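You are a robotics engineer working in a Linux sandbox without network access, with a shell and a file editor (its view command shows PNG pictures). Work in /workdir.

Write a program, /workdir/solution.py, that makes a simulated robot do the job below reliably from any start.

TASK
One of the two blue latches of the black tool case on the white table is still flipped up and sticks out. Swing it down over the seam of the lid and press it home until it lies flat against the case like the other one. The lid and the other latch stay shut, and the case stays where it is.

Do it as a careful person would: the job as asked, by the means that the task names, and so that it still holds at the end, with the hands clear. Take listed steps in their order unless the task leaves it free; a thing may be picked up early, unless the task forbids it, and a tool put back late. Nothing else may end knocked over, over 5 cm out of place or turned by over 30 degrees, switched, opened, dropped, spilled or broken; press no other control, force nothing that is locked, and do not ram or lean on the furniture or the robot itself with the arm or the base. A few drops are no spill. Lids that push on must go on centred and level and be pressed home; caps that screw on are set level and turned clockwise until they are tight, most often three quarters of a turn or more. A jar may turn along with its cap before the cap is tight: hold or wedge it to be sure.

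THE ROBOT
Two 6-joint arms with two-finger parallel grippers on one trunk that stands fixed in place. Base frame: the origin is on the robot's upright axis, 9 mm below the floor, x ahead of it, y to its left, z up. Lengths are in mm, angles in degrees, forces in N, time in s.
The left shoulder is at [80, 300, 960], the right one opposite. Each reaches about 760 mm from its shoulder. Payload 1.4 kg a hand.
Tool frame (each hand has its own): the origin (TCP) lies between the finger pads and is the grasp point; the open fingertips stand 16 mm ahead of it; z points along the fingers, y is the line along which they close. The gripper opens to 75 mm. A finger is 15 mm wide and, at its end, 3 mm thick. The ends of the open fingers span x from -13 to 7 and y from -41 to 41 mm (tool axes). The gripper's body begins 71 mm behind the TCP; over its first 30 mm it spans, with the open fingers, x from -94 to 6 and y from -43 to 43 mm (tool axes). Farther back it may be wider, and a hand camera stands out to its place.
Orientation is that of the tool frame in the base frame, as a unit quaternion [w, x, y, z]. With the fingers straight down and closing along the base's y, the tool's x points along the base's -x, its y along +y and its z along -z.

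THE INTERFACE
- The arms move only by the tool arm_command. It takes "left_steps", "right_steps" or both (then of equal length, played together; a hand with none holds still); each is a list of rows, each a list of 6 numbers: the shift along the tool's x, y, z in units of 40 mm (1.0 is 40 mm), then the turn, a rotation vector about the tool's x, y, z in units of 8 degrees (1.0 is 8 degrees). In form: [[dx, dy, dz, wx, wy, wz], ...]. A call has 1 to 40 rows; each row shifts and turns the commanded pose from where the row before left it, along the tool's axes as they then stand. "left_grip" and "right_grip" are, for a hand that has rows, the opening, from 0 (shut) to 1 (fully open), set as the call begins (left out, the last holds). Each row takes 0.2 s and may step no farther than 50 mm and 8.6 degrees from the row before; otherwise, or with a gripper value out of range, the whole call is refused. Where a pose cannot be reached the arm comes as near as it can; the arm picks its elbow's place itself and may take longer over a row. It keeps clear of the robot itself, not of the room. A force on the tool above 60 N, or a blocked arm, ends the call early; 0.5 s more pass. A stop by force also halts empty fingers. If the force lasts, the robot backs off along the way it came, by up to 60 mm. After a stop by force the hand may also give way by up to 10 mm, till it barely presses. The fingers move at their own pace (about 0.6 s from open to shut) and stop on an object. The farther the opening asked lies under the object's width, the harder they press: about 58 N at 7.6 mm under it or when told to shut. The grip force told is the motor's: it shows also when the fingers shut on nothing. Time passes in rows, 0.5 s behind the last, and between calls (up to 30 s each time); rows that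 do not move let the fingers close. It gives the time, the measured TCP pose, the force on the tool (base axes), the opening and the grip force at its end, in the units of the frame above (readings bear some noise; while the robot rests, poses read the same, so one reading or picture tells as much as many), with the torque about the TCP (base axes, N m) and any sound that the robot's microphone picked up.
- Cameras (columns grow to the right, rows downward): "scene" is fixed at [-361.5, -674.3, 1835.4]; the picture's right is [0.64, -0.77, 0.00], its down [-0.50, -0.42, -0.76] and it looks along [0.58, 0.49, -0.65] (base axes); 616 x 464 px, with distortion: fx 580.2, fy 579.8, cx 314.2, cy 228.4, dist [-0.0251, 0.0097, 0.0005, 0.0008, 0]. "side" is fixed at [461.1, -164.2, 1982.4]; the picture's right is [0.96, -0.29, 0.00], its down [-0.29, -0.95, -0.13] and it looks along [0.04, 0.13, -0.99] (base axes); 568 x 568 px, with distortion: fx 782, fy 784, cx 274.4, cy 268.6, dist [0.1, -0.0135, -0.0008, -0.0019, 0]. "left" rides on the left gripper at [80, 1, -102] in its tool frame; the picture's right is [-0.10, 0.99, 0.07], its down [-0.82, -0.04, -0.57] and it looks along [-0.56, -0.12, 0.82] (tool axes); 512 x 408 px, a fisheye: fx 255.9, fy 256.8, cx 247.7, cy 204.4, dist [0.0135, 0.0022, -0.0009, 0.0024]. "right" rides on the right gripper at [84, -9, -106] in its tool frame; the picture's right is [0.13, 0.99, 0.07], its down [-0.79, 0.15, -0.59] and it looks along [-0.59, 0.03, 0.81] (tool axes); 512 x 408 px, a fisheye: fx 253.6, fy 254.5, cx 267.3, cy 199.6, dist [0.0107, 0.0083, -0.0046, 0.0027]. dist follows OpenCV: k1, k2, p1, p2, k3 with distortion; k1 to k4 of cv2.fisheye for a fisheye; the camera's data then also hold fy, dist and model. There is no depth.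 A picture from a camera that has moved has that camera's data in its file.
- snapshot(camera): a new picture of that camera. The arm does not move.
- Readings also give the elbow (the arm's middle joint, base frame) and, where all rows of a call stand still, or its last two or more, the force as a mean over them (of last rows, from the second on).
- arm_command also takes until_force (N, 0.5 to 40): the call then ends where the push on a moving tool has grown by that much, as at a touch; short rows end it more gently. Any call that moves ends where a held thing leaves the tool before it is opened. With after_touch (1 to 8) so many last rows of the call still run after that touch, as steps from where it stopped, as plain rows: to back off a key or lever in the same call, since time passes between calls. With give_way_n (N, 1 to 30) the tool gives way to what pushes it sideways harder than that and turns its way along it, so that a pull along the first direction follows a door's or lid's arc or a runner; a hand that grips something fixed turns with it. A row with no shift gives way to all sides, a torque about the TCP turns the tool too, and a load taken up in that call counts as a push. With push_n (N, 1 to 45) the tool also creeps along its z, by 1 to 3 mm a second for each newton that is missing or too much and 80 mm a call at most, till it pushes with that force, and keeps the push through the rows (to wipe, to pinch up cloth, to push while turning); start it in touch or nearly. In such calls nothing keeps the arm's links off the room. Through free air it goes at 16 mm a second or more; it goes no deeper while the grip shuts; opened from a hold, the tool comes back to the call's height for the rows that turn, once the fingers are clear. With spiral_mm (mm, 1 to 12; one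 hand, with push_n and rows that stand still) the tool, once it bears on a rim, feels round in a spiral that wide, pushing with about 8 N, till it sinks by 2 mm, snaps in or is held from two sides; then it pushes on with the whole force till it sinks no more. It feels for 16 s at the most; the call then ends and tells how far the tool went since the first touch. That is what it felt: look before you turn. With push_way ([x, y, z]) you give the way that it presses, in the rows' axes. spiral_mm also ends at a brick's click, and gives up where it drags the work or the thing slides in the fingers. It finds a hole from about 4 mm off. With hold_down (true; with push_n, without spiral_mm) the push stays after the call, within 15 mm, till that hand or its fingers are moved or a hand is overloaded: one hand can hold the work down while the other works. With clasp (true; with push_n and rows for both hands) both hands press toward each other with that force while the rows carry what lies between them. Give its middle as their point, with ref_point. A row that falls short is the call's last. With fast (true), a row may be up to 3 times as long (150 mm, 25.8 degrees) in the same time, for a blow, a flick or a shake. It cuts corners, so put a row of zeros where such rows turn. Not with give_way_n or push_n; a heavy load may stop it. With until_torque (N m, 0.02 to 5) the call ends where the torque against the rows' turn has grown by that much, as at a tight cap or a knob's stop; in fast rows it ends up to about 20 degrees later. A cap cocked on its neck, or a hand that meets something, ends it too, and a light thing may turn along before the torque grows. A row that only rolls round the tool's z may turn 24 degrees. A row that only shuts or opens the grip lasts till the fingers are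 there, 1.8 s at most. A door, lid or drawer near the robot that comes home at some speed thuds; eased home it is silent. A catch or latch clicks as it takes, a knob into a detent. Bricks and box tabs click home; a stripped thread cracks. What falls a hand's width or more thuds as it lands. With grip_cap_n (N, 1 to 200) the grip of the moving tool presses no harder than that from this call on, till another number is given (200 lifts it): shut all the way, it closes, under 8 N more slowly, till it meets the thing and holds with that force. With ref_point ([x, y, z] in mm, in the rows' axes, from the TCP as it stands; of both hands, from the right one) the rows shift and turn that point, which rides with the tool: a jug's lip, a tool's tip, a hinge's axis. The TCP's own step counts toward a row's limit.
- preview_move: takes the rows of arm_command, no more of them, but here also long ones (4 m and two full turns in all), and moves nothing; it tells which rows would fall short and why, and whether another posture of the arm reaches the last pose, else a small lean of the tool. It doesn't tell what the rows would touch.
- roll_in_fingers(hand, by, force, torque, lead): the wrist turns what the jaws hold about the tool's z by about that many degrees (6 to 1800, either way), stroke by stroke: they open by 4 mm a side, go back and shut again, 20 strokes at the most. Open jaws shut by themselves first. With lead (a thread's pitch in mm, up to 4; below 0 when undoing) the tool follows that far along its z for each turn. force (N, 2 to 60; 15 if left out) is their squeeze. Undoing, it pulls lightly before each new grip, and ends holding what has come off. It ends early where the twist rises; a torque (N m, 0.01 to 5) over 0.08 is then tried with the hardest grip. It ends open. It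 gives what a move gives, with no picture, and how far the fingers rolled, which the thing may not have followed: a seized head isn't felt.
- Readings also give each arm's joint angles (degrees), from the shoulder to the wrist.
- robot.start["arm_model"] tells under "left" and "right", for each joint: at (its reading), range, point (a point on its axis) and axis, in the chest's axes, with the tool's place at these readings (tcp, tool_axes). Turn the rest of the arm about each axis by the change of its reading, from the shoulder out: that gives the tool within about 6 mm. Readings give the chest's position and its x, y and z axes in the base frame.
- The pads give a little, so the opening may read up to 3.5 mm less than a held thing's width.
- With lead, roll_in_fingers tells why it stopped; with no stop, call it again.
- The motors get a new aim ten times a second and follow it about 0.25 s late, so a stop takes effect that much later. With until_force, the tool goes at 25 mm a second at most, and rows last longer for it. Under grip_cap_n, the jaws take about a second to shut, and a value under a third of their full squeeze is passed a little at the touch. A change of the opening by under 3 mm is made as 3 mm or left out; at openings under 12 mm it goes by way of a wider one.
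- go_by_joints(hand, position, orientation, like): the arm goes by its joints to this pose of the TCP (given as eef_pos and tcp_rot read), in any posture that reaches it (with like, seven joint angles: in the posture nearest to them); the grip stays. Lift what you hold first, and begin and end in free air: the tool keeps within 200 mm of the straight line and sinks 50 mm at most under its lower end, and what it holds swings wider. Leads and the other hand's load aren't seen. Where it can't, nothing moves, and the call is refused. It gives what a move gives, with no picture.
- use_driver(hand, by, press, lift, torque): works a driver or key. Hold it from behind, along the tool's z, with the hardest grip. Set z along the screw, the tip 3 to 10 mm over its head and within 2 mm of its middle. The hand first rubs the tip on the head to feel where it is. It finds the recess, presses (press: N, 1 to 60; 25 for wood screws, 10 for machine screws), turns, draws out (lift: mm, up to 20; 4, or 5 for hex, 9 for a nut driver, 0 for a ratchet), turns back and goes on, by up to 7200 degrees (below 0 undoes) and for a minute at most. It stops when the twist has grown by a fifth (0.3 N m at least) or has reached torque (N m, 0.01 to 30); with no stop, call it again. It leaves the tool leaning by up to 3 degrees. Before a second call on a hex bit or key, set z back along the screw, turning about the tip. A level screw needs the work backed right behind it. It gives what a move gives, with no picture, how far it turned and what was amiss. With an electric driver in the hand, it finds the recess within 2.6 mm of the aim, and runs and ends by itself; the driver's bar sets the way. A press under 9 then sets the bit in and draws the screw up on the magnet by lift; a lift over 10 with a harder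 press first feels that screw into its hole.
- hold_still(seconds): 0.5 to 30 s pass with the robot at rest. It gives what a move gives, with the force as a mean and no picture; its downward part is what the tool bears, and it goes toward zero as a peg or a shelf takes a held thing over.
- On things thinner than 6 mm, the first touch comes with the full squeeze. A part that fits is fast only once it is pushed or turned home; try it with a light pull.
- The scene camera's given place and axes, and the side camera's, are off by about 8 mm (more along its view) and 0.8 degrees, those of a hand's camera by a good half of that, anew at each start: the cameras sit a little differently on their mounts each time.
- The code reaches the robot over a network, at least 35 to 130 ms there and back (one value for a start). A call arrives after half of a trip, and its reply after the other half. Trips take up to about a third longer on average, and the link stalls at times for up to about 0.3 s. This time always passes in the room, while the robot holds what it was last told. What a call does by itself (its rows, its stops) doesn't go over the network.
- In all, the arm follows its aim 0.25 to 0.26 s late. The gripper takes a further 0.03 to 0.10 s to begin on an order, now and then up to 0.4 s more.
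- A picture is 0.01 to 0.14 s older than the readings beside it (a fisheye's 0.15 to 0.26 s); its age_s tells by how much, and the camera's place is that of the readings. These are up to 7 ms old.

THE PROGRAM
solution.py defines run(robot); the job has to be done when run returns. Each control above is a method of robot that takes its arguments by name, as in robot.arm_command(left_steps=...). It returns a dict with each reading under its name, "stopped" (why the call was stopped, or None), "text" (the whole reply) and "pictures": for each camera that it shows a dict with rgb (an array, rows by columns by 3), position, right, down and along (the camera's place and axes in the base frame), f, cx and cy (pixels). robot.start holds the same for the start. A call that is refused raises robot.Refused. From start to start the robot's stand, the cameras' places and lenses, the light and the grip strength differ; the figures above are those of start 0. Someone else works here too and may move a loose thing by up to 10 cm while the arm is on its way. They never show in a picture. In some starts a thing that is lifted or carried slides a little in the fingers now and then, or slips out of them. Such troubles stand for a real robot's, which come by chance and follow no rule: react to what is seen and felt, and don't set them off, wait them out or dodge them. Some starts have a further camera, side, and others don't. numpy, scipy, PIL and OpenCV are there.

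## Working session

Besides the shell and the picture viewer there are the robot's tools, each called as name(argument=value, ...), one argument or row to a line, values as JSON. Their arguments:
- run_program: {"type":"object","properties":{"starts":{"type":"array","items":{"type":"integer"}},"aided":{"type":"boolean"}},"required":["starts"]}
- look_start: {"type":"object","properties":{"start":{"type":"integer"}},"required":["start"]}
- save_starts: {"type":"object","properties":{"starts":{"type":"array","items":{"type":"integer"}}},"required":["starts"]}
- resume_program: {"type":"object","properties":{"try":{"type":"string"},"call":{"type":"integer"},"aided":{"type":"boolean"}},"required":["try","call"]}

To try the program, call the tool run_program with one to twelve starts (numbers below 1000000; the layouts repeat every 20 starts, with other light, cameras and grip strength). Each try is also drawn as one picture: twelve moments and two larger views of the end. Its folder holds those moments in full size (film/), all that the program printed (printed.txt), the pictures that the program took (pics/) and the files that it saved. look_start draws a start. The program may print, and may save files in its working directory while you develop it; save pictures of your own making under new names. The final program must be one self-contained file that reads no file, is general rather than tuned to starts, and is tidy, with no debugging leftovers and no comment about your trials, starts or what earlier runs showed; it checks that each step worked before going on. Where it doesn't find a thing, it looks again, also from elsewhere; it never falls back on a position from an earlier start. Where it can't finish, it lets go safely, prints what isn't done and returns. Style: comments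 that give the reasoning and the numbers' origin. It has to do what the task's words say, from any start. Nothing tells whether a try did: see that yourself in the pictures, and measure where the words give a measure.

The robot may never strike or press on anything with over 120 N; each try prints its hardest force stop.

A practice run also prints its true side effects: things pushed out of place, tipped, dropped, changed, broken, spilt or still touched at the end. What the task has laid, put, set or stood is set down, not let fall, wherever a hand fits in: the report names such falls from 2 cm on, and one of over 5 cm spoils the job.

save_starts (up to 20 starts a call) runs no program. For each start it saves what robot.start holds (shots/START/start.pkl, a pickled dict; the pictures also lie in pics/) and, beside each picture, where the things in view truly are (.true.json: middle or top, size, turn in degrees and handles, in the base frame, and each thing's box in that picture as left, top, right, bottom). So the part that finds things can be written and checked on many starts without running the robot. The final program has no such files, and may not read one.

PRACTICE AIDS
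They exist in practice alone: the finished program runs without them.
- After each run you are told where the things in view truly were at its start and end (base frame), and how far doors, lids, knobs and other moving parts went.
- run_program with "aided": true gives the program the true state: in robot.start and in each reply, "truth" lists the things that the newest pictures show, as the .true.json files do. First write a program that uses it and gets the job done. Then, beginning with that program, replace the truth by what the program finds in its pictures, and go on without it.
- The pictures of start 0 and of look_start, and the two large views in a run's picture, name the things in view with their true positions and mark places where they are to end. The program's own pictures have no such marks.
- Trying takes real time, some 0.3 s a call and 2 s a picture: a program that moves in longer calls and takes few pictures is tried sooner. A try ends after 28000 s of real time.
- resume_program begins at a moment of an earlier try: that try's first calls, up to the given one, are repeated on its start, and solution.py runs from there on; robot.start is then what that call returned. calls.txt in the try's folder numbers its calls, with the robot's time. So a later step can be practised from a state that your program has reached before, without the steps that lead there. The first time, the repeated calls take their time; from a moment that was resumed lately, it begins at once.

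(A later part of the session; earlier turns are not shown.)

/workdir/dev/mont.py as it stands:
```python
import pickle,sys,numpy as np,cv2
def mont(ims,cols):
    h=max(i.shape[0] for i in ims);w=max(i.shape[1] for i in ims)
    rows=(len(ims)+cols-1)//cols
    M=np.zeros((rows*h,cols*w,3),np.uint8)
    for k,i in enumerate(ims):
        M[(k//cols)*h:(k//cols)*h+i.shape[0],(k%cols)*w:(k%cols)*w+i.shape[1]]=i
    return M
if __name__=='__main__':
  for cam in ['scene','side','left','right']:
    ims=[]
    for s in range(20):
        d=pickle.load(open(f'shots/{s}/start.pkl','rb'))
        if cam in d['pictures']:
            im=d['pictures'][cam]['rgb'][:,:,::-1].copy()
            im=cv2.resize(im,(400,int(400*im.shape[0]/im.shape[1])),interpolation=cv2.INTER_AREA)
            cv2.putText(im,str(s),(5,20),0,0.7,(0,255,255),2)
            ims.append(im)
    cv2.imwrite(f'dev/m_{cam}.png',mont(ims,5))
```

View /workdir/dev/z.png

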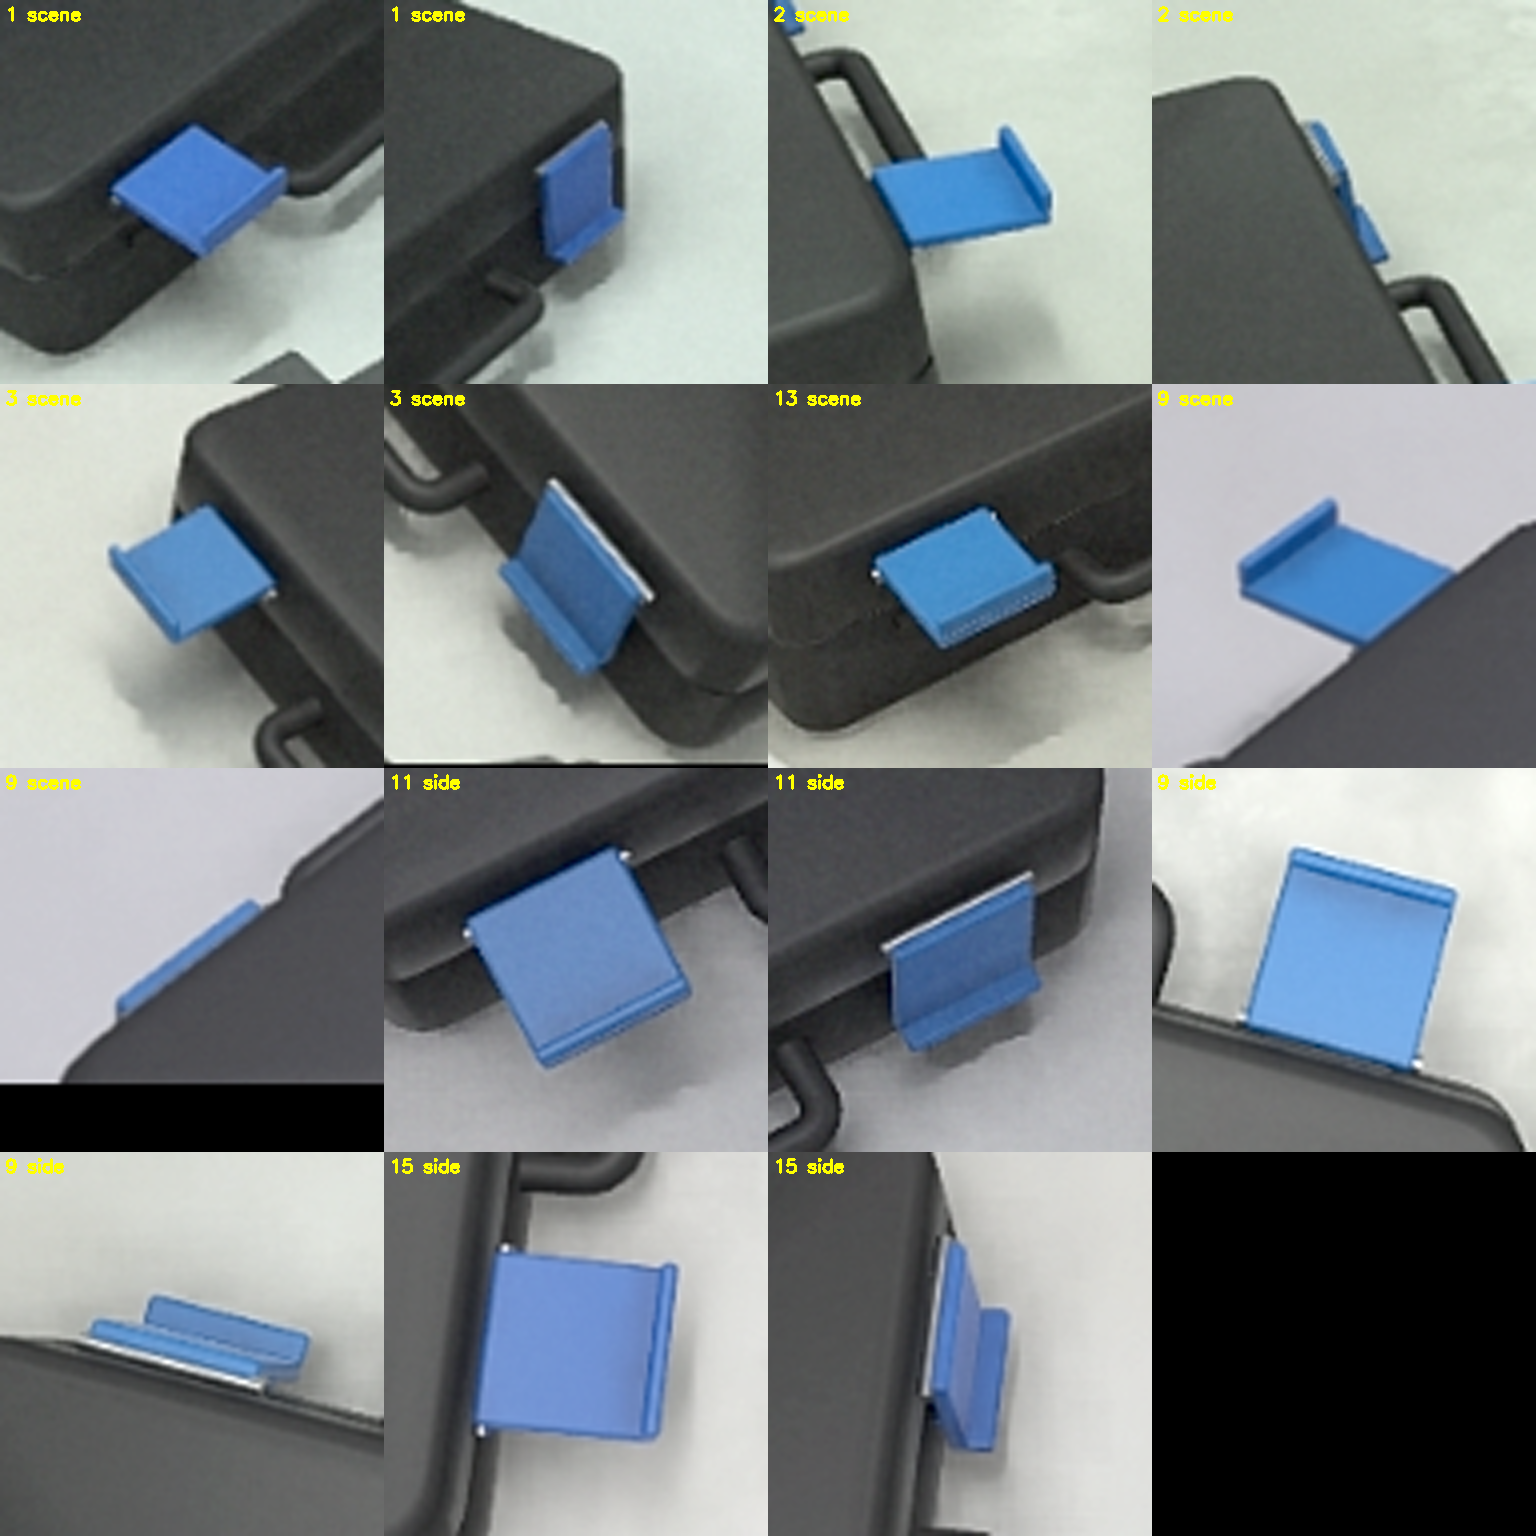

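View /workdir/dev/m_left.png

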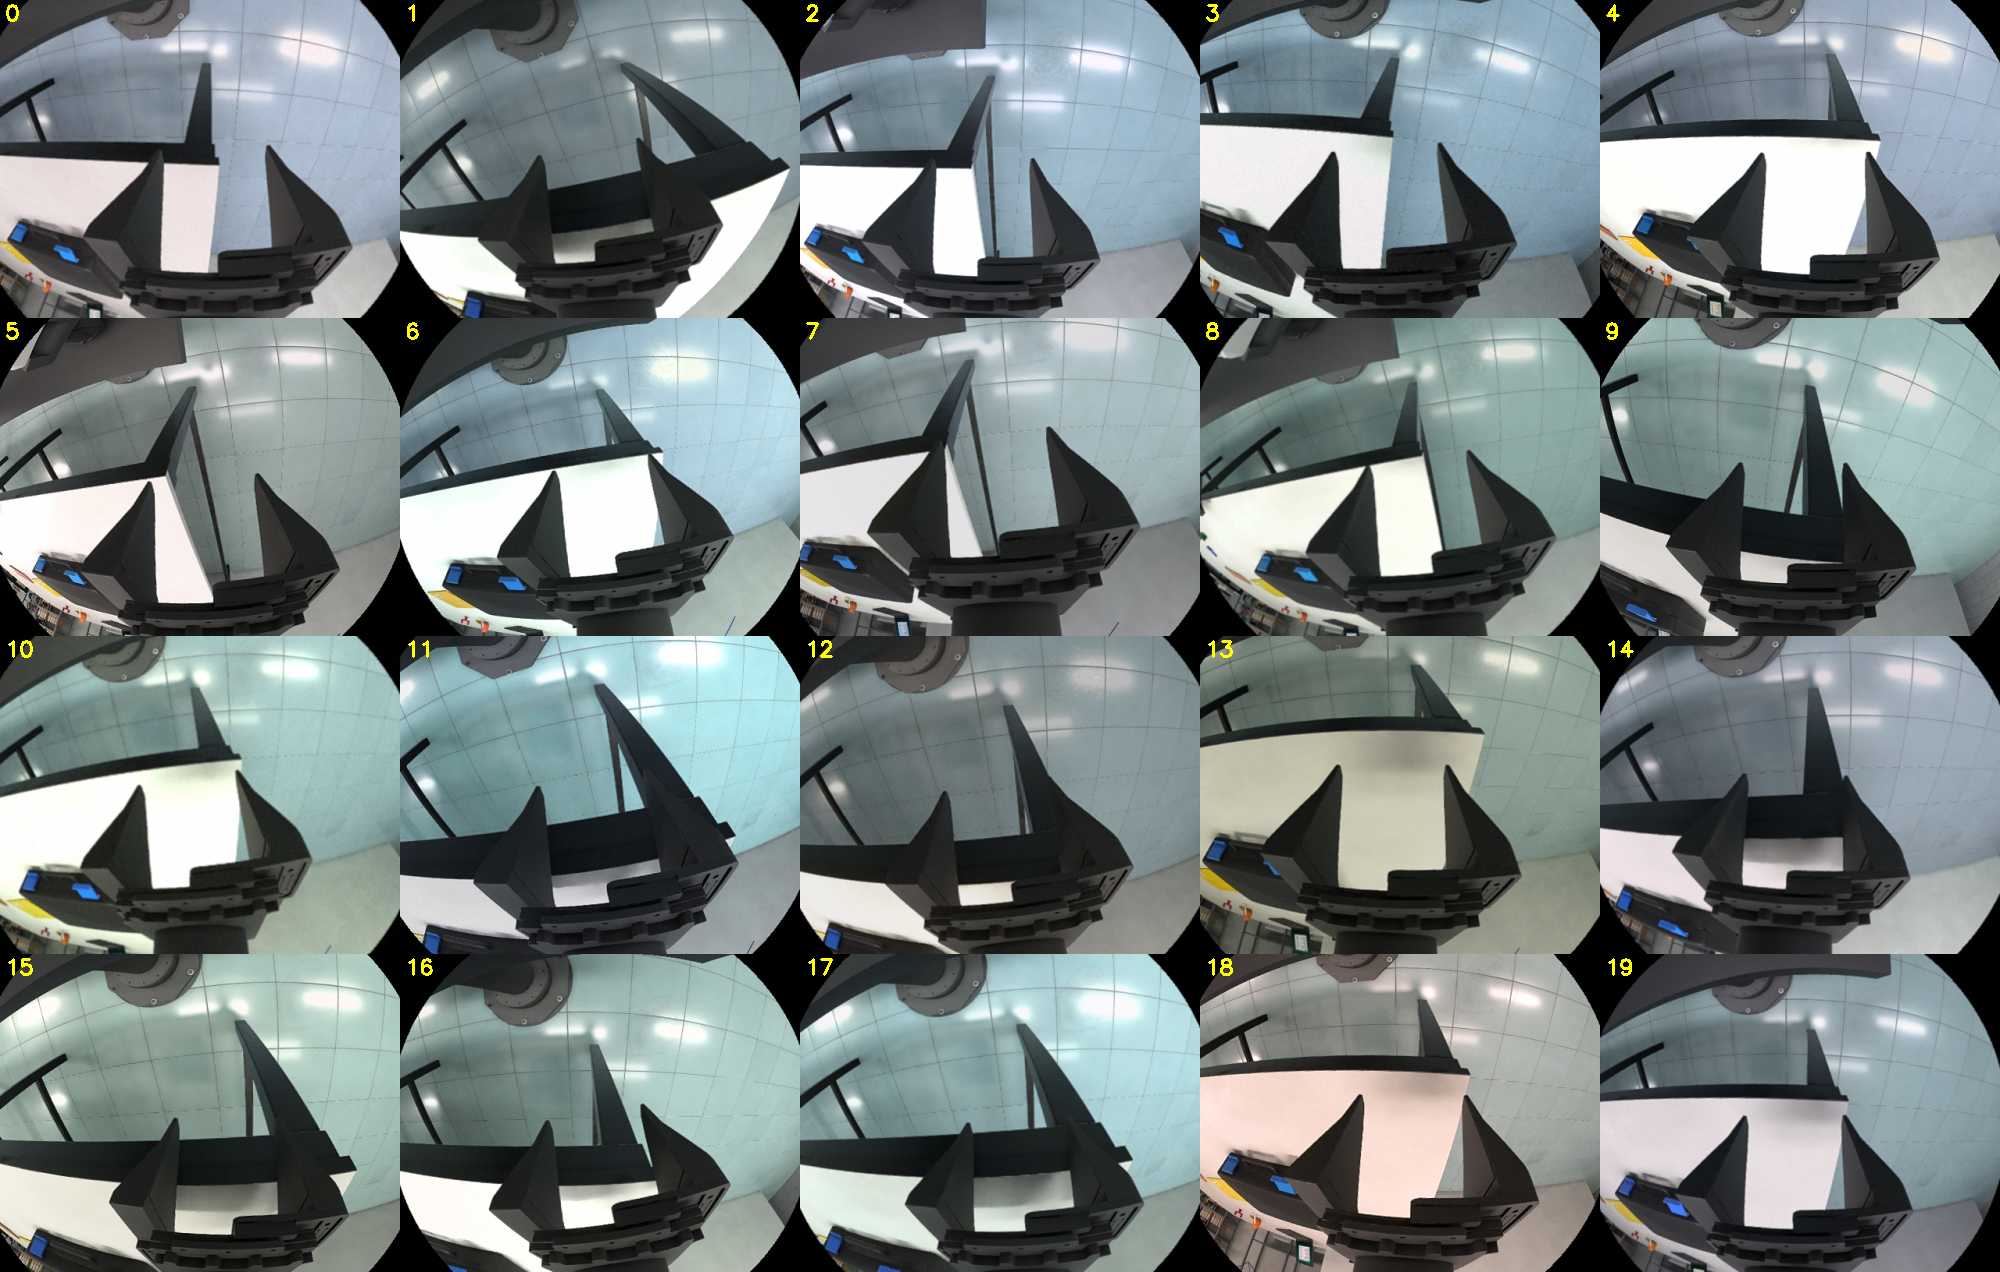

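```bash
cd /workdir; cat > dev/kin.py <<'E'
import pickle,numpy as np
from scipy.spatial.transform import Rotation as Rot
from scipy.optimize import least_squares
def fk(m,q,pts=False):
    R=np.eye(3);t=np.zeros(3);P=[]
    for a,p,ax,qq in zip(m['at'],m['point'],m['axis'],q):
        p=np.array(p);P.append(R@p+t+[0,0,960])
        r=Rot.from_rotvec(np.radians(qq-a)*np.array(ax)).as_matrix()
        t=t+R@(p-r@p);R=R@r
    out=(R@np.array(m['tcp'])+t+[0,0,960],R@np.array(m['tool_axes']).T)
    return out+(P,) if pts else out
def ik(m,p,R,q0=None):
    idx=[0,1,3,4,5,6]
    lo=np.array(m['range'])[idx,0];hi=np.array(m['range'])[idx,1]
    def full(x):
        q=np.zeros(7);q[idx]=x;return q
    def f(x):
        pp,RR=fk(m,full(x))
        return np.r_[pp-p,200*Rot.from_matrix(RR@R.T).as_rotvec()]
    x0=np.clip(np.array(q0 if q0 is not None else [0,30,0,60,20,90,0])[idx],lo+.1,hi-.1)
    r=least_squares(f,x0,bounds=(lo,hi))
    return full(r.x),np.linalg.norm(r.fun)
def att(yaw,pitch,roll):
    # pitch below horizontal
    R0=np.diag([-1.,1,-1])
    return Rot.from_euler('z',yaw,degrees=True).as_matrix()@Rot.from_euler('y',-(90-pitch),degrees=True).as_matrix()@R0@Rot.from_euler('z',roll,degrees=True).as_matrix()
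if __name__=='__main__':
    np.set_printoptions(precision=0,suppress=True,linewidth=200)
    d=pickle.load(open('shots/0/start.pkl','rb'))
    m=d['arm_model']['left']
    for P in [(660,0,940),(590,130,940)]:
      for pitch in [20,30,40,50]:
        for yaw in [0,-15,-27]:
            for roll in [0,90,-90]:
                R=att(yaw,pitch,roll)
                p=np.array(P)-16*R[:,2]
                q,e=ik(m,p,R)
                print(P,pitch,yaw,roll,q,round(e,1),'cam',p+R@[80,0,-102]-P)
E
python3 dev/kin.py
```

```text
(660, 0, 940) 20 0 0 [ 34.  50.   0.  67.  -3. 122.  13.] 0.0 cam [-138.    0.  -35.]
(660, 0, 940) 20 0 90 [ 39.  57.   0.  64.  -5. 126. -75.] 0.0 cam [-111.   80.   40.]
(660, 0, 940) 20 0 -90 [ 31.  45.   0.  86. -18. 119. 102.] 0.0 cam [-111.  -80.   40.]
(660, 0, 940) 20 -15 0 [ 30.  46.   0.  75. -10. 104.   5.] 0.0 cam [-134.   36.  -35.]
(660, 0, 940) 20 -15 90 [ 35.  49.   0.  79. -17. 109. -83.] 0.0 cam [-86. 106.  40.]
(660, 0, 940) 20 -15 -90 [ 26.  44.   0.  88. -22. 100.  94.] 0.0 cam [-128.  -49.   40.]
(660, 0, 940) 20 -27 0 [ 26.  45.   0.  77. -12.  89.  -0.] 0.0 cam [-123.   63.  -35.]
(660, 0, 940) 20 -27 90 [ 31.  45.   0.  86. -21.  94. -88.] 0.0 cam [-62. 122.  40.]
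(660, 0, 940) 20 -27 -90 [ 21.  46.   0.  86. -21.  85.  88.] 0.0 cam [-135.  -21.   40.]
(660, 0, 940) 30 0 0 [ 33.  56.   0.  47.  22. 118.  18.] 0.0 cam [-142.    0.  -10.]
(660, 0, 940) 30 0 90 [ 38.  60.   0.  48.  19. 122. -69.] 0.0 cam [-102.   80.   59.]
(660, 0, 940) 30 0 -90 [ 30.  45.   0.  75.   3. 116. 106.] 0.0 cam [-102.  -80.   59.]
(660, 0, 940) 30 -15 0 [ 29.  50.   0.  58.  12. 102.   7.] 0.0 cam [-137.   37.  -10.]
(660, 0, 940) 30 -15 90 [ 35.  50.   0.  68.   4. 107. -80.] 0.0 cam [-78. 104.  59.]
(660, 0, 940) 30 -15 -90 [25. 44.  0. 78. -2. 99. 95.] 0.0 cam [-119.  -51.   59.]
(660, 0, 940) 30 -27 0 [26. 49.  0. 60. 10. 90. -0.] 0.0 cam [-127.   65.  -10.]
(660, 0, 940) 30 -27 90 [ 31.  46.   0.  75.  -1.  94. -88.] 0.0 cam [-55. 118.  59.]
(660, 0, 940) 30 -27 -90 [22. 46.  0. 75. -1. 85. 87.] 0.0 cam [-127.  -25.   59.]
(660, 0, 940) 40 0 0 [ 31.  70.   0.  14.  48. 113.  21.] 10.7 cam [-142.    0.   15.]
(660, 0, 940) 40 0 90 [ 37.  74.   0.  14.  48. 117. -65.] 6.0 cam [-90.  80.  76.]
(660, 0, 940) 40 0 -90 [ 29.  50.   0.  59.  25. 112. 110.] 0.0 cam [-90. -80.  76.]
(660, 0, 940) 40 -15 0 [ 29.  70.   0.  14.  47. 101.   9.] 1.2 cam [-137.   37.   15.]
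(660, 0, 940) 40 -15 90 [ 34.  56.   0.  47.  28. 104. -77.] 0.0 cam [-67. 101.  76.]
(660, 0, 940) 40 -15 -90 [25. 49.  0. 62. 20. 98. 96.] 0.0 cam [-108.  -54.   76.]
(660, 0, 940) 40 -27 0 [26. 65.  0. 23. 42. 90. -0.] 0.0 cam [-126.   64.   15.]
(660, 0, 940) 40 -27 90 [ 31.  51.   0.  58.  21.  93. -87.] 0.0 cam [-44. 112.  76.]
(660, 0, 940) 40 -27 -90 [22. 51.  0. 57. 22. 86. 87.] 0.0 cam [-117.  -30.   76.]
(660, 0, 940) 50 0 0 [ 30.  69.   0.  14.  53. 108.  22.] 35.9 cam [-137.    0.   39.]
(660, 0, 940) 50 0 90 [ 35.  72.   0.  14.  53. 111. -65.] 28.4 cam [-76.  80.  90.]
(660, 0, 940) 50 0 -90 [ 28.  65.   0.  23.  55. 108. 112.] 0.0 cam [-76. -80.  90.]
(660, 0, 940) 50 -15 0 [28. 69.  0. 14. 52. 98.  9.] 28.8 cam [-132.   35.   39.]
(660, 0, 940) 50 -15 90 [ 33.  71.   0.  14.  54. 101. -77.] 10.9 cam [-53.  97.  90.]
(660, 0, 940) 50 -15 -90 [25. 62.  0. 29. 49. 96. 97.] 0.0 cam [-94. -58.  90.]
(660, 0, 940) 50 -27 0 [27. 69.  0. 14. 51. 90. -0.] 27.2 cam [-122.   62.   39.]
(660, 0, 940) 50 -27 90 [ 31.  70.   0.  14.  56.  93. -87.] 1.4 cam [-31. 106.  90.]
(660, 0, 940) 50 -27 -90 [22. 70.  0. 14. 56. 87. 86.] 1.9 cam [-104.  -37.   90.]
(590, 130, 940) 20 0 0 [ 24.  24.   0. 111. -23. 113.   9.] 0.0 cam [-138.    0.  -35.]
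(590, 130, 940) 20 0 90 [ 31.  30.   0. 112. -29. 119. -78.] 0.0 cam [-111.   80.   40.]
(590, 130, 940) 20 0 -90 [ 19.  24.   0. 123. -36. 108.  97.] 0.0 cam [-111.  -80.   40.]
(590, 130, 940) 20 -15 0 [ 19.  22.   0. 114. -26.  94.   1.] 0.0 cam [-134.   36.  -35.]
(590, 130, 940) 20 -15 90 [ 25.  26.   0. 120. -36. 100. -86.] 0.0 cam [-86. 106.  40.]
(590, 130, 940) 20 -15 -90 [ 12.  25.   0. 122. -37.  88.  89.] 0.0 cam [-128.  -49.   40.]
(590, 130, 940) 20 -27 0 [ 14.  22.   0. 114. -26.  78.  -4.] 0.0 cam [-123.   63.  -35.]
(590, 130, 940) 20 -27 90 [ 20.  24.   0. 123. -37.  84. -92.] 0.0 cam [-62. 122.  40.]
(590, 130, 940) 20 -27 -90 [  8.  27.   0. 117. -34.  72.  83.] 0.0 cam [-135.  -21.   40.]
(590, 130, 940) 30 0 0 [ 23.  25.   0. 100.  -3. 110.  12.] 0.0 cam [-142.    0.  -10.]
(590, 130, 940) 30 0 90 [ 30.  28.   0. 104.  -8. 116. -74.] 0.0 cam [-102.   80.   59.]
(590, 130, 940) 30 0 -90 [ 19.  22.   0. 115. -15. 106. 100.] 0.0 cam [-102.  -80.   59.]
(590, 130, 940) 30 -15 0 [ 19.  23.   0. 103.  -6.  93.   2.] 0.0 cam [-137.   37.  -10.]
(590, 130, 940) 30 -15 90 [ 25.  24.   0. 112. -15.  99. -85.] 0.0 cam [-78. 104.  59.]
(590, 130, 940) 30 -15 -90 [ 13.  23.   0. 114. -16.  88.  89.] 0.0 cam [-119.  -51.   59.]
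(590, 130, 940) 30 -27 0 [ 15.  24.   0. 102.  -5.  79.  -6.] 0.0 cam [-127.   65.  -10.]
(590, 130, 940) 30 -27 90 [ 20.  22.   0. 115. -16.  84. -93.] 0.0 cam [-55. 118.  59.]
(590, 130, 940) 30 -27 -90 [  8.  25.   0. 109. -13.  74.  80.] 0.0 cam [-127.  -25.   59.]
(590, 130, 940) 40 0 0 [ 22.  29.   0.  86.  17. 107.  15.] 0.0 cam [-142.    0.   15.]
(590, 130, 940) 40 0 90 [ 29.  30.   0.  92.  11. 112. -71.] 0.0 cam [-90.  80.  76.]
(590, 130, 940) 40 0 -90 [ 18.  23.   0. 104.   5. 104. 102.] 0.0 cam [-90. -80.  76.]
(590, 130, 940) 40 -15 0 [18. 28.  0. 89. 14. 93.  2.] 0.0 cam [-137.   37.   15.]
(590, 130, 940) 40 -15 90 [ 25.  25.   0. 101.   5.  97. -84.] 0.0 cam [-67. 101.  76.]
(590, 130, 940) 40 -15 -90 [ 13.  24.   0. 102.   4.  88.  89.] 0.0 cam [-108.  -54.   76.]
(590, 130, 940) 40 -27 0 [16. 28.  0. 88. 14. 81. -7.] 0.0 cam [-126.   64.   15.]
(590, 130, 940) 40 -27 90 [ 21.  23.   0. 104.   4.  85. -94.] 0.0 cam [-44. 112.  76.]
(590, 130, 940) 40 -27 -90 [ 9. 27.  0. 98.  7. 76. 78.] 0.0 cam [-117.  -30.   76.]
(590, 130, 940) 50 0 0 [ 21.  37.   0.  67.  37. 103.  16.] 0.0 cam [-137.    0.   39.]
(590, 130, 940) 50 0 90 [ 27.  35.   0.  77.  31. 107. -68.] 0.0 cam [-76.  80.  90.]
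(590, 130, 940) 50 0 -90 [ 17.  27.   0.  90.  24. 101. 103.] 0.0 cam [-76. -80.  90.]
(590, 130, 940) 50 -15 0 [18. 36.  0. 70. 34. 92.  3.] 0.0 cam [-132.   35.   39.]
(590, 130, 940) 50 -15 90 [ 24.  30.   0.  86.  25.  96. -83.] 0.0 cam [-53.  97.  90.]
(590, 130, 940) 50 -15 -90 [13. 28.  0. 88. 23. 89. 88.] 0.0 cam [-94. -58.  90.]
(590, 130, 940) 50 -27 0 [16. 36.  0. 70. 35. 83. -8.] 0.0 cam [-122.   62.   39.]
(590, 130, 940) 50 -27 90 [ 21.  27.   0.  90.  23.  86. -95.] 0.0 cam [-31. 106.  90.]
(590, 130, 940) 50 -27 -90 [10. 32.  0. 83. 27. 79. 77.] 0.0 cam [-104.  -37.   90.]
```

```bash
cd /workdir; cat > solution.py <<'E'
import pickle
import numpy as np
from scipy.spatial.transform import Rotation as Rot
np.set_printoptions(precision=1,suppress=True,linewidth=200)
def att(yaw,pitch,roll):
    R0=np.diag([-1.,1,-1])
    return Rot.from_euler('z',yaw,degrees=True).as_matrix()@Rot.from_euler('y',-(90-pitch),degrees=True).as_matrix()@R0@Rot.from_euler('z',roll,degrees=True).as_matrix()
class Arm:
    def __init__(s,robot,h):
        s.robot=robot;s.h=h;s.take(robot.start);s.cp=s.p.copy();s.cR=s.R.copy()
    def take(s,r):
        s.r=r;s.p=np.array(r[s.h+'_eef_pos']);s.R=Rot.from_quat(r[s.h+'_tcp_rot'],scalar_first=True).as_matrix();s.F=np.array(r[s.h+'_ft_force'])
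    def go(s,p,R,step=30,meas=False,**kw):
        p0,R0=(s.p,s.R) if meas else (s.cp,s.cR)
        rv=Rot.from_matrix(R0.T@R).as_rotvec()
        n=int(max(1,np.ceil(np.linalg.norm(p-p0)/step),np.ceil(np.degrees(np.linalg.norm(rv))/7)))
        rows=[]
        for i in range(n):
            Ri=R0@Rot.from_rotvec(rv*i/n).as_matrix()
            rows.append(list(Ri.T@(p-p0)/n/40)+list(np.degrees(rv)/n/8))
        r=s.robot.arm_command(**{s.h+'_steps':rows},**kw)
        s.cp=p.copy();s.cR=R.copy();s.take(r)
        print('t',r['time_s'],'cmd',p,'err',s.p-p,np.degrees(Rot.from_matrix(s.R@R.T).as_rotvec()),'F',s.F,r['stopped'],list(r['pictures']),r[s.h+'_joint angles'],[l for l in r['text'].split('\n') if 'ound' in l])
        return r
def run(robot):
    T=[t for t in robot.start['truth'] if 'left' in t['name']][0] if isinstance(robot.start['truth'],list) else None
    print(robot.start['truth'])
    P=np.array(T['pivot']);ax=np.array(T['axis']);ax/=np.linalg.norm(ax)
    n=np.cross([0,0,1],ax);up=np.array([0,0,1.])
    yaw=np.degrees(np.arctan2(-n[1],-n[0]))
    a=Arm(robot,'left')
    log=[]
    def snap(c):
        r=robot.snapshot(camera=c);log.append(r);print('   ',[(t['name'][10:],t['now'],t['pivot']) for t in r['truth'] if 'now' in t])
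    p=a.p.copy();p[2]=1080;p[0]-=10
    r=a.go(p,a.R,left_grip=0);print(r['text'],r.keys())
    R=att(yaw-8,38,-80)
    tip=lambda o,z:P+o*n+z*up-16*R[:,2]
    a.go(tip(110,70),R);snap('left')
    a.go(tip(110,70),R)
    a.go(tip(60,40),R);snap('left')
    a.go(tip(36,25),R);snap('left');snap('scene');snap('side')
    for th in [80,65,50,35,20,10]:
        t=np.radians(th)
        a.go(tip(35*np.sin(t)+8*np.cos(t),-35*np.cos(t)+8*np.sin(t)),R,step=5);snap('left')
    for o in [8,4,0,-4,-8,-12]:
        a.go(tip(o,-35),R,step=2);snap('left')
    snap('scene');snap('side')
    a.go(tip(60,10),R);snap('left')
    a.go(tip(110,70),R);snap('left')
    pickle.dump(log,open('log.pkl','wb'))
E
```

```text
(no output)
```

run_program(
  starts=[1],
  aided=true,
)

```text
start 1: the program ran to its end; ended at 24 s after 40 calls; force stops 0; side effects: none; picture: runs/002_start1/film.png
truly, at the start (base frame, mm): tool case left latch middle [607.0, 105.0, 978.0], turned to 80.0 degrees (shut 0.0, open 80.0); tool case right latch middle [649.0, -133.0, 953.0], turned to -0.0 degrees (shut 0.0, open 80.0)
truly, at the end (base frame, mm): tool case left latch middle [629.0, 105.0, 970.0], turned to 62.5 degrees (shut 0.0, open 80.0); tool case right latch middle [662.0, -134.0, 953.0], turned to -0.0 degrees (shut 0.0, open 80.0); tool case lid middle [815.0, -7.0, 987.0], turned to -0.0 degrees (shut 0.0, open 60.0); tool case middle [794.0, -8.0, 930.0], turned -88.0 degrees
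truly, parts that move: tool case left latch turns from 0 (shut) to 80 (open) degrees: 80 at the start, 61.8 to 80 on the way, 62.5 at the end; tool case right latch turns from 0 (shut) to 80 (open) degrees: -0 at the start, -0 to -0 on the way, -0 at the end; tool case lid turns from 0 (shut) to 60 (open) degrees: -0 at the start, -0 to -0 on the way, -0 at the end
md [613.4 107.3 954.9] err [ -2.5  -0.6 -32. ] [-0.4 -0.5 -0.2] F [-12.9   5.5   3.1] None [] [18.1, 32.8, 0.0, 95.9, -0.4, 100.7, 88.9] []
    [('left latch', 62.1, [637.0, 107.0, 980.0]), ('lid', -0.0, [952.0, 9.0, 955.0]), ('right latch', -0.0, [653.0, -132.0, 980.0])]
t 16.8 cmd [617.4 107.6 954.9] err [ -3.1  -0.9 -32. ] [-0.5 -0.1 -0.4] F [-10.8   4.4   2.7] None [] [17.9, 33.5, 0.0, 94.5, 0.5, 100.3, 88.7] []
    [('left latch', 62.3, [640.0, 107.0, 980.0]), ('lid', -0.0, [955.0, 7.0, 955.0]), ('right latch', -0.0, [656.0, -133.0, 980.0])]
t 18.0 cmd [621.4 107.9 954.9] err [ -3.5  -1.9 -32. ] [-0.5 -0.  -0.6] F [-14.    4.9   3.3] None [] [17.8, 34.2, 0.0, 93.3, 1.1, 100.1, 88.6] []
    [('left latch', 62.3, [644.0, 107.0, 980.0]), ('lid', -0.0, [958.0, 5.0, 955.0]), ('right latch', -0.0, [658.0, -133.0, 980.0])]
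t 19.2 cmd [625.4 108.2 954.9] err [ -4.3  -2.2 -31.9] [-0.6  0.  -0.7] F [-12.1   4.    3.4] None [] [17.6, 34.9, 0.0, 92.1, 1.7, 99.9, 88.5] []
    [('left latch', 62.4, [647.0, 106.0, 980.0]), ('lid', -0.0, [961.0, 3.0, 955.0]), ('right latch', -0.0, [660.0, -133.0, 980.0])]
t 20.4 cmd [629.4 108.4 954.9] err [ -4.4  -2.5 -32.1] [-0.5  0.3 -0.7] F [-15.1   4.8   4.3] None [] [17.4, 35.7, 0.0, 90.6, 2.5, 99.6, 88.4] []
    [('left latch', 62.5, [651.0, 106.0, 980.0]), ('lid', -0.0, [964.0, 1.0, 955.0]), ('right latch', -0.0, [662.0, -134.0, 980.0])]
t 21.6 cmd [633.4 108.7 954.9] err [ -4.9  -2.9 -31.7] [-0.6  0.3 -0.9] F [-10.9   2.8   3.1] None [] [17.3, 36.4, 0.0, 89.4, 3.0, 99.4, 88.2] []
    [('left latch', 62.5, [654.0, 106.0, 980.0]), ('lid', -0.0, [967.0, -1.0, 955.0]), ('right latch', -0.0, [665.0, -134.0, 980.0])]
    [('left latch', 62.5, [654.0, 106.0, 980.0]), ('lid', -0.0, [967.0, -1.0, 955.0]), ('right latch', -0.0, [665.0, -134.0, 980.0])]
    [('left latch', 62.5, [654.0, 106.0, 980.0]), ('lid', -0.0, [967.0, -1.0, 955.0]), ('right latch', -0.0, [665.0, -134.0, 980.0])]
t 22.9 cmd [561.6 103.7 999.9] err [  4.5  -1.7 -44. ] [-0.2 -0.3 -0.3] F [ 6.9 -2.2 -0.9] None [] [20.7, 21.8, 0.0, 104.0, 3.0, 102.8, 90.3] []
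    [('left latch', 62.5, [654.0, 106.0, 980.0]), ('right latch', -0.0, [665.0, -134.0, 980.0]), ('lid', -0.0, [967.0, -1.0, 955.0])]
t 24.1 cmd [ 511.7  100.2 1059.9] err [  5.2  -0.8 -44.1] [-0.2 -0.2 -0.2] F [ 6.3 -2.1  1. ] None [] [23.9, 8.9, 0.0, 106.4, 14.2, 105.3, 92.4] []
    [('left latch', 62.5, [654.0, 106.0, 980.0]), ('right latch', -0.0, [665.0, -134.0, 980.0]), ('lid', -0.0, [967.0, -1.0, 955.0])]
```

```bash
cd /workdir; ls runs/002_start1 runs/002_start1/*/; cut -c1-260 runs/002_start1/printed.txt | head -50; head -8 runs/002_start1/calls.txt | cut -c1-200
```

```text
runs/002_start1:
calls.txt
film
film.png
log.pkl
pics
printed.txt
solution.py

runs/002_start1/film/:
00_0s.png
01_6s.png
02_6s.png
03_8s.png
04_8s.png
05_13s.png
06_13s.png
07_19s.png
08_19s.png
09_22s.png
10_22s.png
11_24s.png

runs/002_start1/pics/:
000_left.json
000_left.png
000_right.json
000_right.png
000_scene.json
000_scene.png
000_side.json
000_side.png
003_left.json
003_left.png
007_left.json
007_left.png
009_left.json
009_left.png
010_scene.json
010_scene.png
011_side.json
011_side.png
013_left.json
013_left.png
015_left.json
015_left.png
017_left.json
017_left.png
019_left.json
019_left.png
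022_left.json
022_left.png
024_left.json
024_left.png
026_left.json
026_left.png
028_left.json
028_left.png
030_left.json
030_left.png
033_left.json
033_left.png
035_left.json
035_left.png
037_left.json
037_left.png
038_scene.json
038_scene.png
039_side.json
039_side.png
041_left.json
041_left.png
043_left.json
043_left.png
[{'name': 'tool case left latch', 'centre': [607.0, 105.0, 978.0], 'handles': [[590.0, 104.0, 979.0]], 'moves': 'turns', 'axis': [-0.07, 1.0, 0.0], 'pivot': [634.0, 107.0, 980.0], 'now': 80.0, 'shut_open': [0.0, 80.0]}, {'name': 'tool case right latch', 'centr
t 1.8 cmd [ 289.3  245.6 1080. ] err [  2.5   0.8 -47.8] [ 0.   0.5 -0.1] F [-3.3  1.2 -3.9] None [] [11.3, 3.1, 0.0, 89.5, 87.6, 90.3, 11.0] []
time_s: 1.8
left_eef_pos: [291.8, 246.4, 1032.2]
left_tcp_rot: [-0.001, 0.002, 1.0, 0.003]
left_ft_force: [-3.3, 1.2, -3.9]
left_ft_torque: [0.02, -0.04, -0.05]
left_width: 0.0
left_grip_force: 43.7
left_joint angles: [11.3, 3.1, 0.0, 89.5, 87.6, 90.3, 11.0]
left_elbow: [94.0, 293.0, 1224.1]
left hand out of reach, approached as far as the arm can: row 6 (row 6: joint 4 at its end (1 is at the shoulder); short by 17.0 mm and 0.0 degrees)
right_eef_pos: [306.3, -298.2, 884.4]
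right_tcp_rot: [0.003, -0.005, 1.0, 0.003]
right_ft_force: [0.0, -0.2, -0.2]
right_ft_torque: [0.0, 0.0, -0.03]
right_width: 75.0
right_grip_force: 0.1
right_joint angles: [0.3, 7.9, 0.0, 118.4, 53.4, 89.6, -0.3]
right_elbow: [116.1, -300.1, 1222.0]
left joints allow a turn about the tool's z of: [120.0, -90.0]
chest position: [-0.1, -0.0, 960.0]
chest axes: [[1.0, 0.0, 0.0], [0.0, 1.0, 0.0], [0.0, 0.0, 1.0]] dict_keys(['stopped', 'text', 'time_s', 'left_eef_pos', 'left_tcp_rot', 'left_ft_force', 'left_ft_torque', 'left_width', 'left_grip_force', 'left_joint angles', 'left_elbow', 'left hand out of rea
t 4.9 cmd [ 511.7  100.2 1059.9] err [  1.3   1.2 -39. ] [-0.3 -0.2 -0.3] F [2.6 1.2 2.6] None [] [23.8, 7.6, 0.0, 106.7, 14.9, 105.1, 92.4] []
    [('left latch', 80.0, [634.0, 107.0, 980.0]), ('right latch', -0.0, [652.0, -132.0, 980.0]), ('lid', -0.0, [950.0, 10.0, 955.0])]
t 5.7 cmd [ 511.7  100.2 1059.9] err [  1.7   0.9 -38.4] [-0.4 -0.5 -0.2] F [1.  0.4 1.5] None [] [23.8, 7.6, 0.0, 106.7, 14.7, 105.1, 92.5] []
t 6.7 cmd [ 561.6  103.7 1029.9] err [ -0.1   0.5 -42.8] [-0.1 -0.   0. ] F [-8.2  3.  -0.5] None [] [20.8, 18.7, 0.0, 100.7, 9.8, 103.2, 90.7] []
    [('left latch', 80.0, [634.0, 107.0, 980.0]), ('right latch', -0.0, [652.0, -132.0, 980.0]), ('lid', -0.0, [950.0, 10.0, 955.0])]
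t 7.5 cmd [ 585.5  105.4 1014.9] err [ -3.2  -0.3 -49.1] [0.2 0.9 0. ] F [-7.9  2.6 -1.8] None [] [19.6, 24.4, 0.0, 97.0, 8.7, 102.2, 89.9] []
    [('left latch', 74.7, [635.0, 107.0, 980.0]), ('lid', -0.0, [951.0, 10.0, 955.0]), ('right latch', -0.0, [652.0, -132.0, 980.0])]
    [('left latch', 74.7, [635.0, 107.0, 980.0]), ('lid', -0.0, [951.0, 10.0, 955.0]), ('right latch', -0.0, [652.0, -132.0, 980.0])]
    [('left latch', 74.7, [635.0, 107.0, 980.0]), ('lid', -0.0, [951.0, 10.0, 955.0]), ('right latch', -0.0, [652.0, -132.0, 980.0])]
t 9.2 cmd [585.7 105.4 991.7] err [  1.5  -0.8 -37.9] [-0.2 -0.1  0.1] F [-1.3 -0.4  2.9] None [] [19.5, 25.8, 0.0, 98.8, 4.2, 102.2, 89.8] []
    [('left latch', 62.3, [635.0, 107.0, 980.0]), ('lid', -0.0, [951.0, 10.0, 955.0]), ('right latch', -0.0, [652.0, -132.0, 980.0])]
t 10.2 cmd [586.4 105.4 982.3] err [  2.6  -0.4 -36.4] [-0.3 -0.6  0.1] F [-0.7 -0.8  2.3] None [] [19.4, 26.7, 0.0, 99.7, 2.0, 102.2, 89.8] []
    [('left latch', 61.8, [635.0, 107.0, 980.0]), ('lid', -0.0, [951.0, 10.0, 955.0]), ('right latch', -0.0, [652.0, -132.0, 980.0])]
t 11.2 cmd [589.5 105.6 973.5] err [  2.7  -0.7 -37.2] [-0.3 -0.5  0.2] F [-0.7 -0.4  1.9] None [] [19.3, 28.1, 0.0, 99.8, 0.5, 102.1, 89.7] []
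    [('left latch', 61.8, [635.0, 107.0, 980.0]), ('lid', -0.0, [951.0, 10.0, 955.0]), ('right latch', -0.0, [652.0, -132.0, 980.0])]
t 12.2 cmd [594.9 106.  965.8] err [ -0.3   0.3 -41.6] [-0.1  0.1  0.2] F [-4.2  1.2  0.8] None [] [19.0, 29.7, 0.0, 99.8, -0.5, 101.9, 89.6] []
    [('left latch', 61.8, [635.0, 107.0, 980.0]), ('lid', -0.0, [951.0, 10.0, 955.0]), ('right latch', -0.0, [652.0, -132.0, 980.0])]
t 13.2 cmd [602.  106.5 959.7] err [ -0.1   0.3 -36.5] [-0.3 -0.5  0.1] F [-9.4  2.5  0.5] None [] [18.6, 31.0, 0.0, 98.6, -1.2, 101.5, 89.3] []
    [('left latch', 61.8, [635.0, 107.0, 980.0]), ('lid', -0.0, [951.0, 10.0, 955.0]), ('right latch', -0.0, [652.0, -132.0, 980.0])]
t 14.2 cmd [607.5 106.9 956.8] err [  0.7  -0.4 -33.6] [-0.6 -0.8 -0. ] F [-6.8  2.2  2.3] None [] [18.4, 32.1, 0.0, 97.2, -1.3, 101.2, 89.1] []
    [('left latch', 61.8, [635.0, 107.0, 980.0]), ('lid', -0.0, [951.0, 10.0, 955.0]), ('right latch', -0.0, [652.0, -132.0, 980.0])]
t 15.6 cmd [613.4 107.3 954.9] err [ -2.5  -0.6 -32. ] [-0.4 -0.5 -0.2] F [-12.9   5.5   3.1] None [] [18.1, 32.8, 0.0, 95.9, -0.4, 100.7, 88.9] []
    [('left latch', 62.1, [637.0, 107.0, 980.0]), ('lid', -0.0, [952.0, 9.0, 955.0]), ('right latch', -0.0, [653.0, -132.0, 980.0])]
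t 16.8 cmd [617.4 107.6 954.9] err [ -3.1  -0.9 -32. ] [-0.5 -0.1 -0.4] F [-10.8   4.4   2.7] None [] [17.9, 33.5, 0.0, 94.5, 0.5, 100.3, 88.7] []
    [('left latch', 62.3, [640.0, 107.0, 980.0]), ('lid', -0.0, [955.0, 7.0, 955.0]), ('right latch', -0.0, [656.0, -133.0, 980.0])]
t 18.0 cmd [621.4 107.9 954.9] err [ -3.5  -1.9 -32. ] [-0.5 -0.  -0.6] F [-14.    4.9   3.3] None [] [17.8, 34.2, 0.0, 93.3, 1.1, 100.1, 88.6] []
    [('left latch', 62.3, [644.0, 107.0, 980.0]), ('lid', -0.0, [958.0, 5.0, 955.0]), ('right latch', -0.0, [658.0, -133.0, 980.0])]
1 1.8 s arm_command
2 4.9 s arm_command
3 5.0 s snapshot
4 5.7 s arm_command
5 6.7 s arm_command
6 6.7 s snapshot
7 7.5 s arm_command
8 7.5 s snapshot
```

View /workdir/runs/002_start1/film.png

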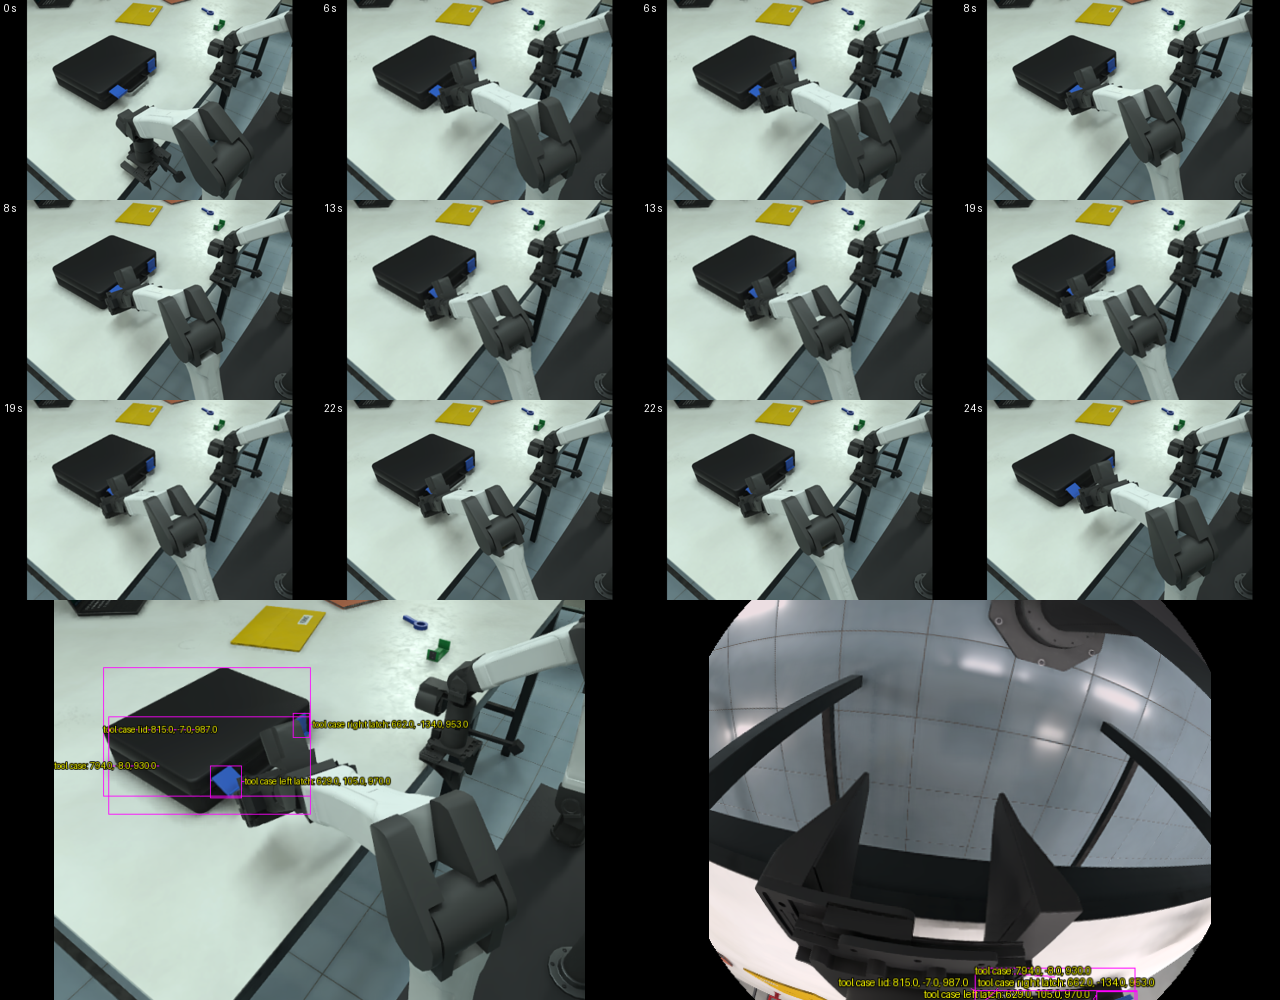

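```bash
cd /workdir; python3 - <<'E'
import pickle,sys,cv2,glob
sys.path.insert(0,'dev')
from mont import mont
L=pickle.load(open('runs/002_start1/log.pkl','rb'))
for t in L[0]['truth']: print(t)
print(L[0].keys())
print(L[0]['text'])
ims=[list(r['pictures'].values())[0]['rgb'][:,:,::-1] for r in L]
cv2.imwrite('dev/z.png',mont([ims[i] for i in [0,1,2,3,4,5]],3))
E
```

```text
{'name': 'tool case left latch', 'centre': [607.0, 105.0, 978.0], 'handles': [[590.0, 104.0, 979.0]], 'moves': 'turns', 'axis': [-0.07, 1.0, 0.0], 'pivot': [634.0, 107.0, 980.0], 'now': 80.0, 'shut_open': [0.0, 80.0]}
{'name': 'tool case right latch', 'centre': [649.0, -133.0, 953.0], 'handles': [[645.0, -133.0, 936.0]], 'moves': 'turns', 'axis': [-0.07, 1.0, 0.0], 'pivot': [652.0, -132.0, 980.0], 'now': -0.0, 'shut_open': [0.0, 80.0]}
{'name': 'tool case lid', 'centre': [799.0, -1.0, 987.0], 'handles': [[649.0, -12.0, 975.0]], 'moves': 'turns', 'axis': [-0.07, 1.0, 0.0], 'pivot': [950.0, 10.0, 955.0], 'now': -0.0, 'shut_open': [0.0, 60.0]}
{'name': 'tool case', 'centre': [778.0, -3.0, 930.0], 'size': [370.0, 342.0, 50.0], 'yaw': -86.0, 'tilt': 0, 'foot_top_z': [905.0, 955.0], 'handles': [[619.0, -14.0, 935.0]]}
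dict_keys(['stopped', 'text', 'taken', 'truth', 'pictures'])
taken
```

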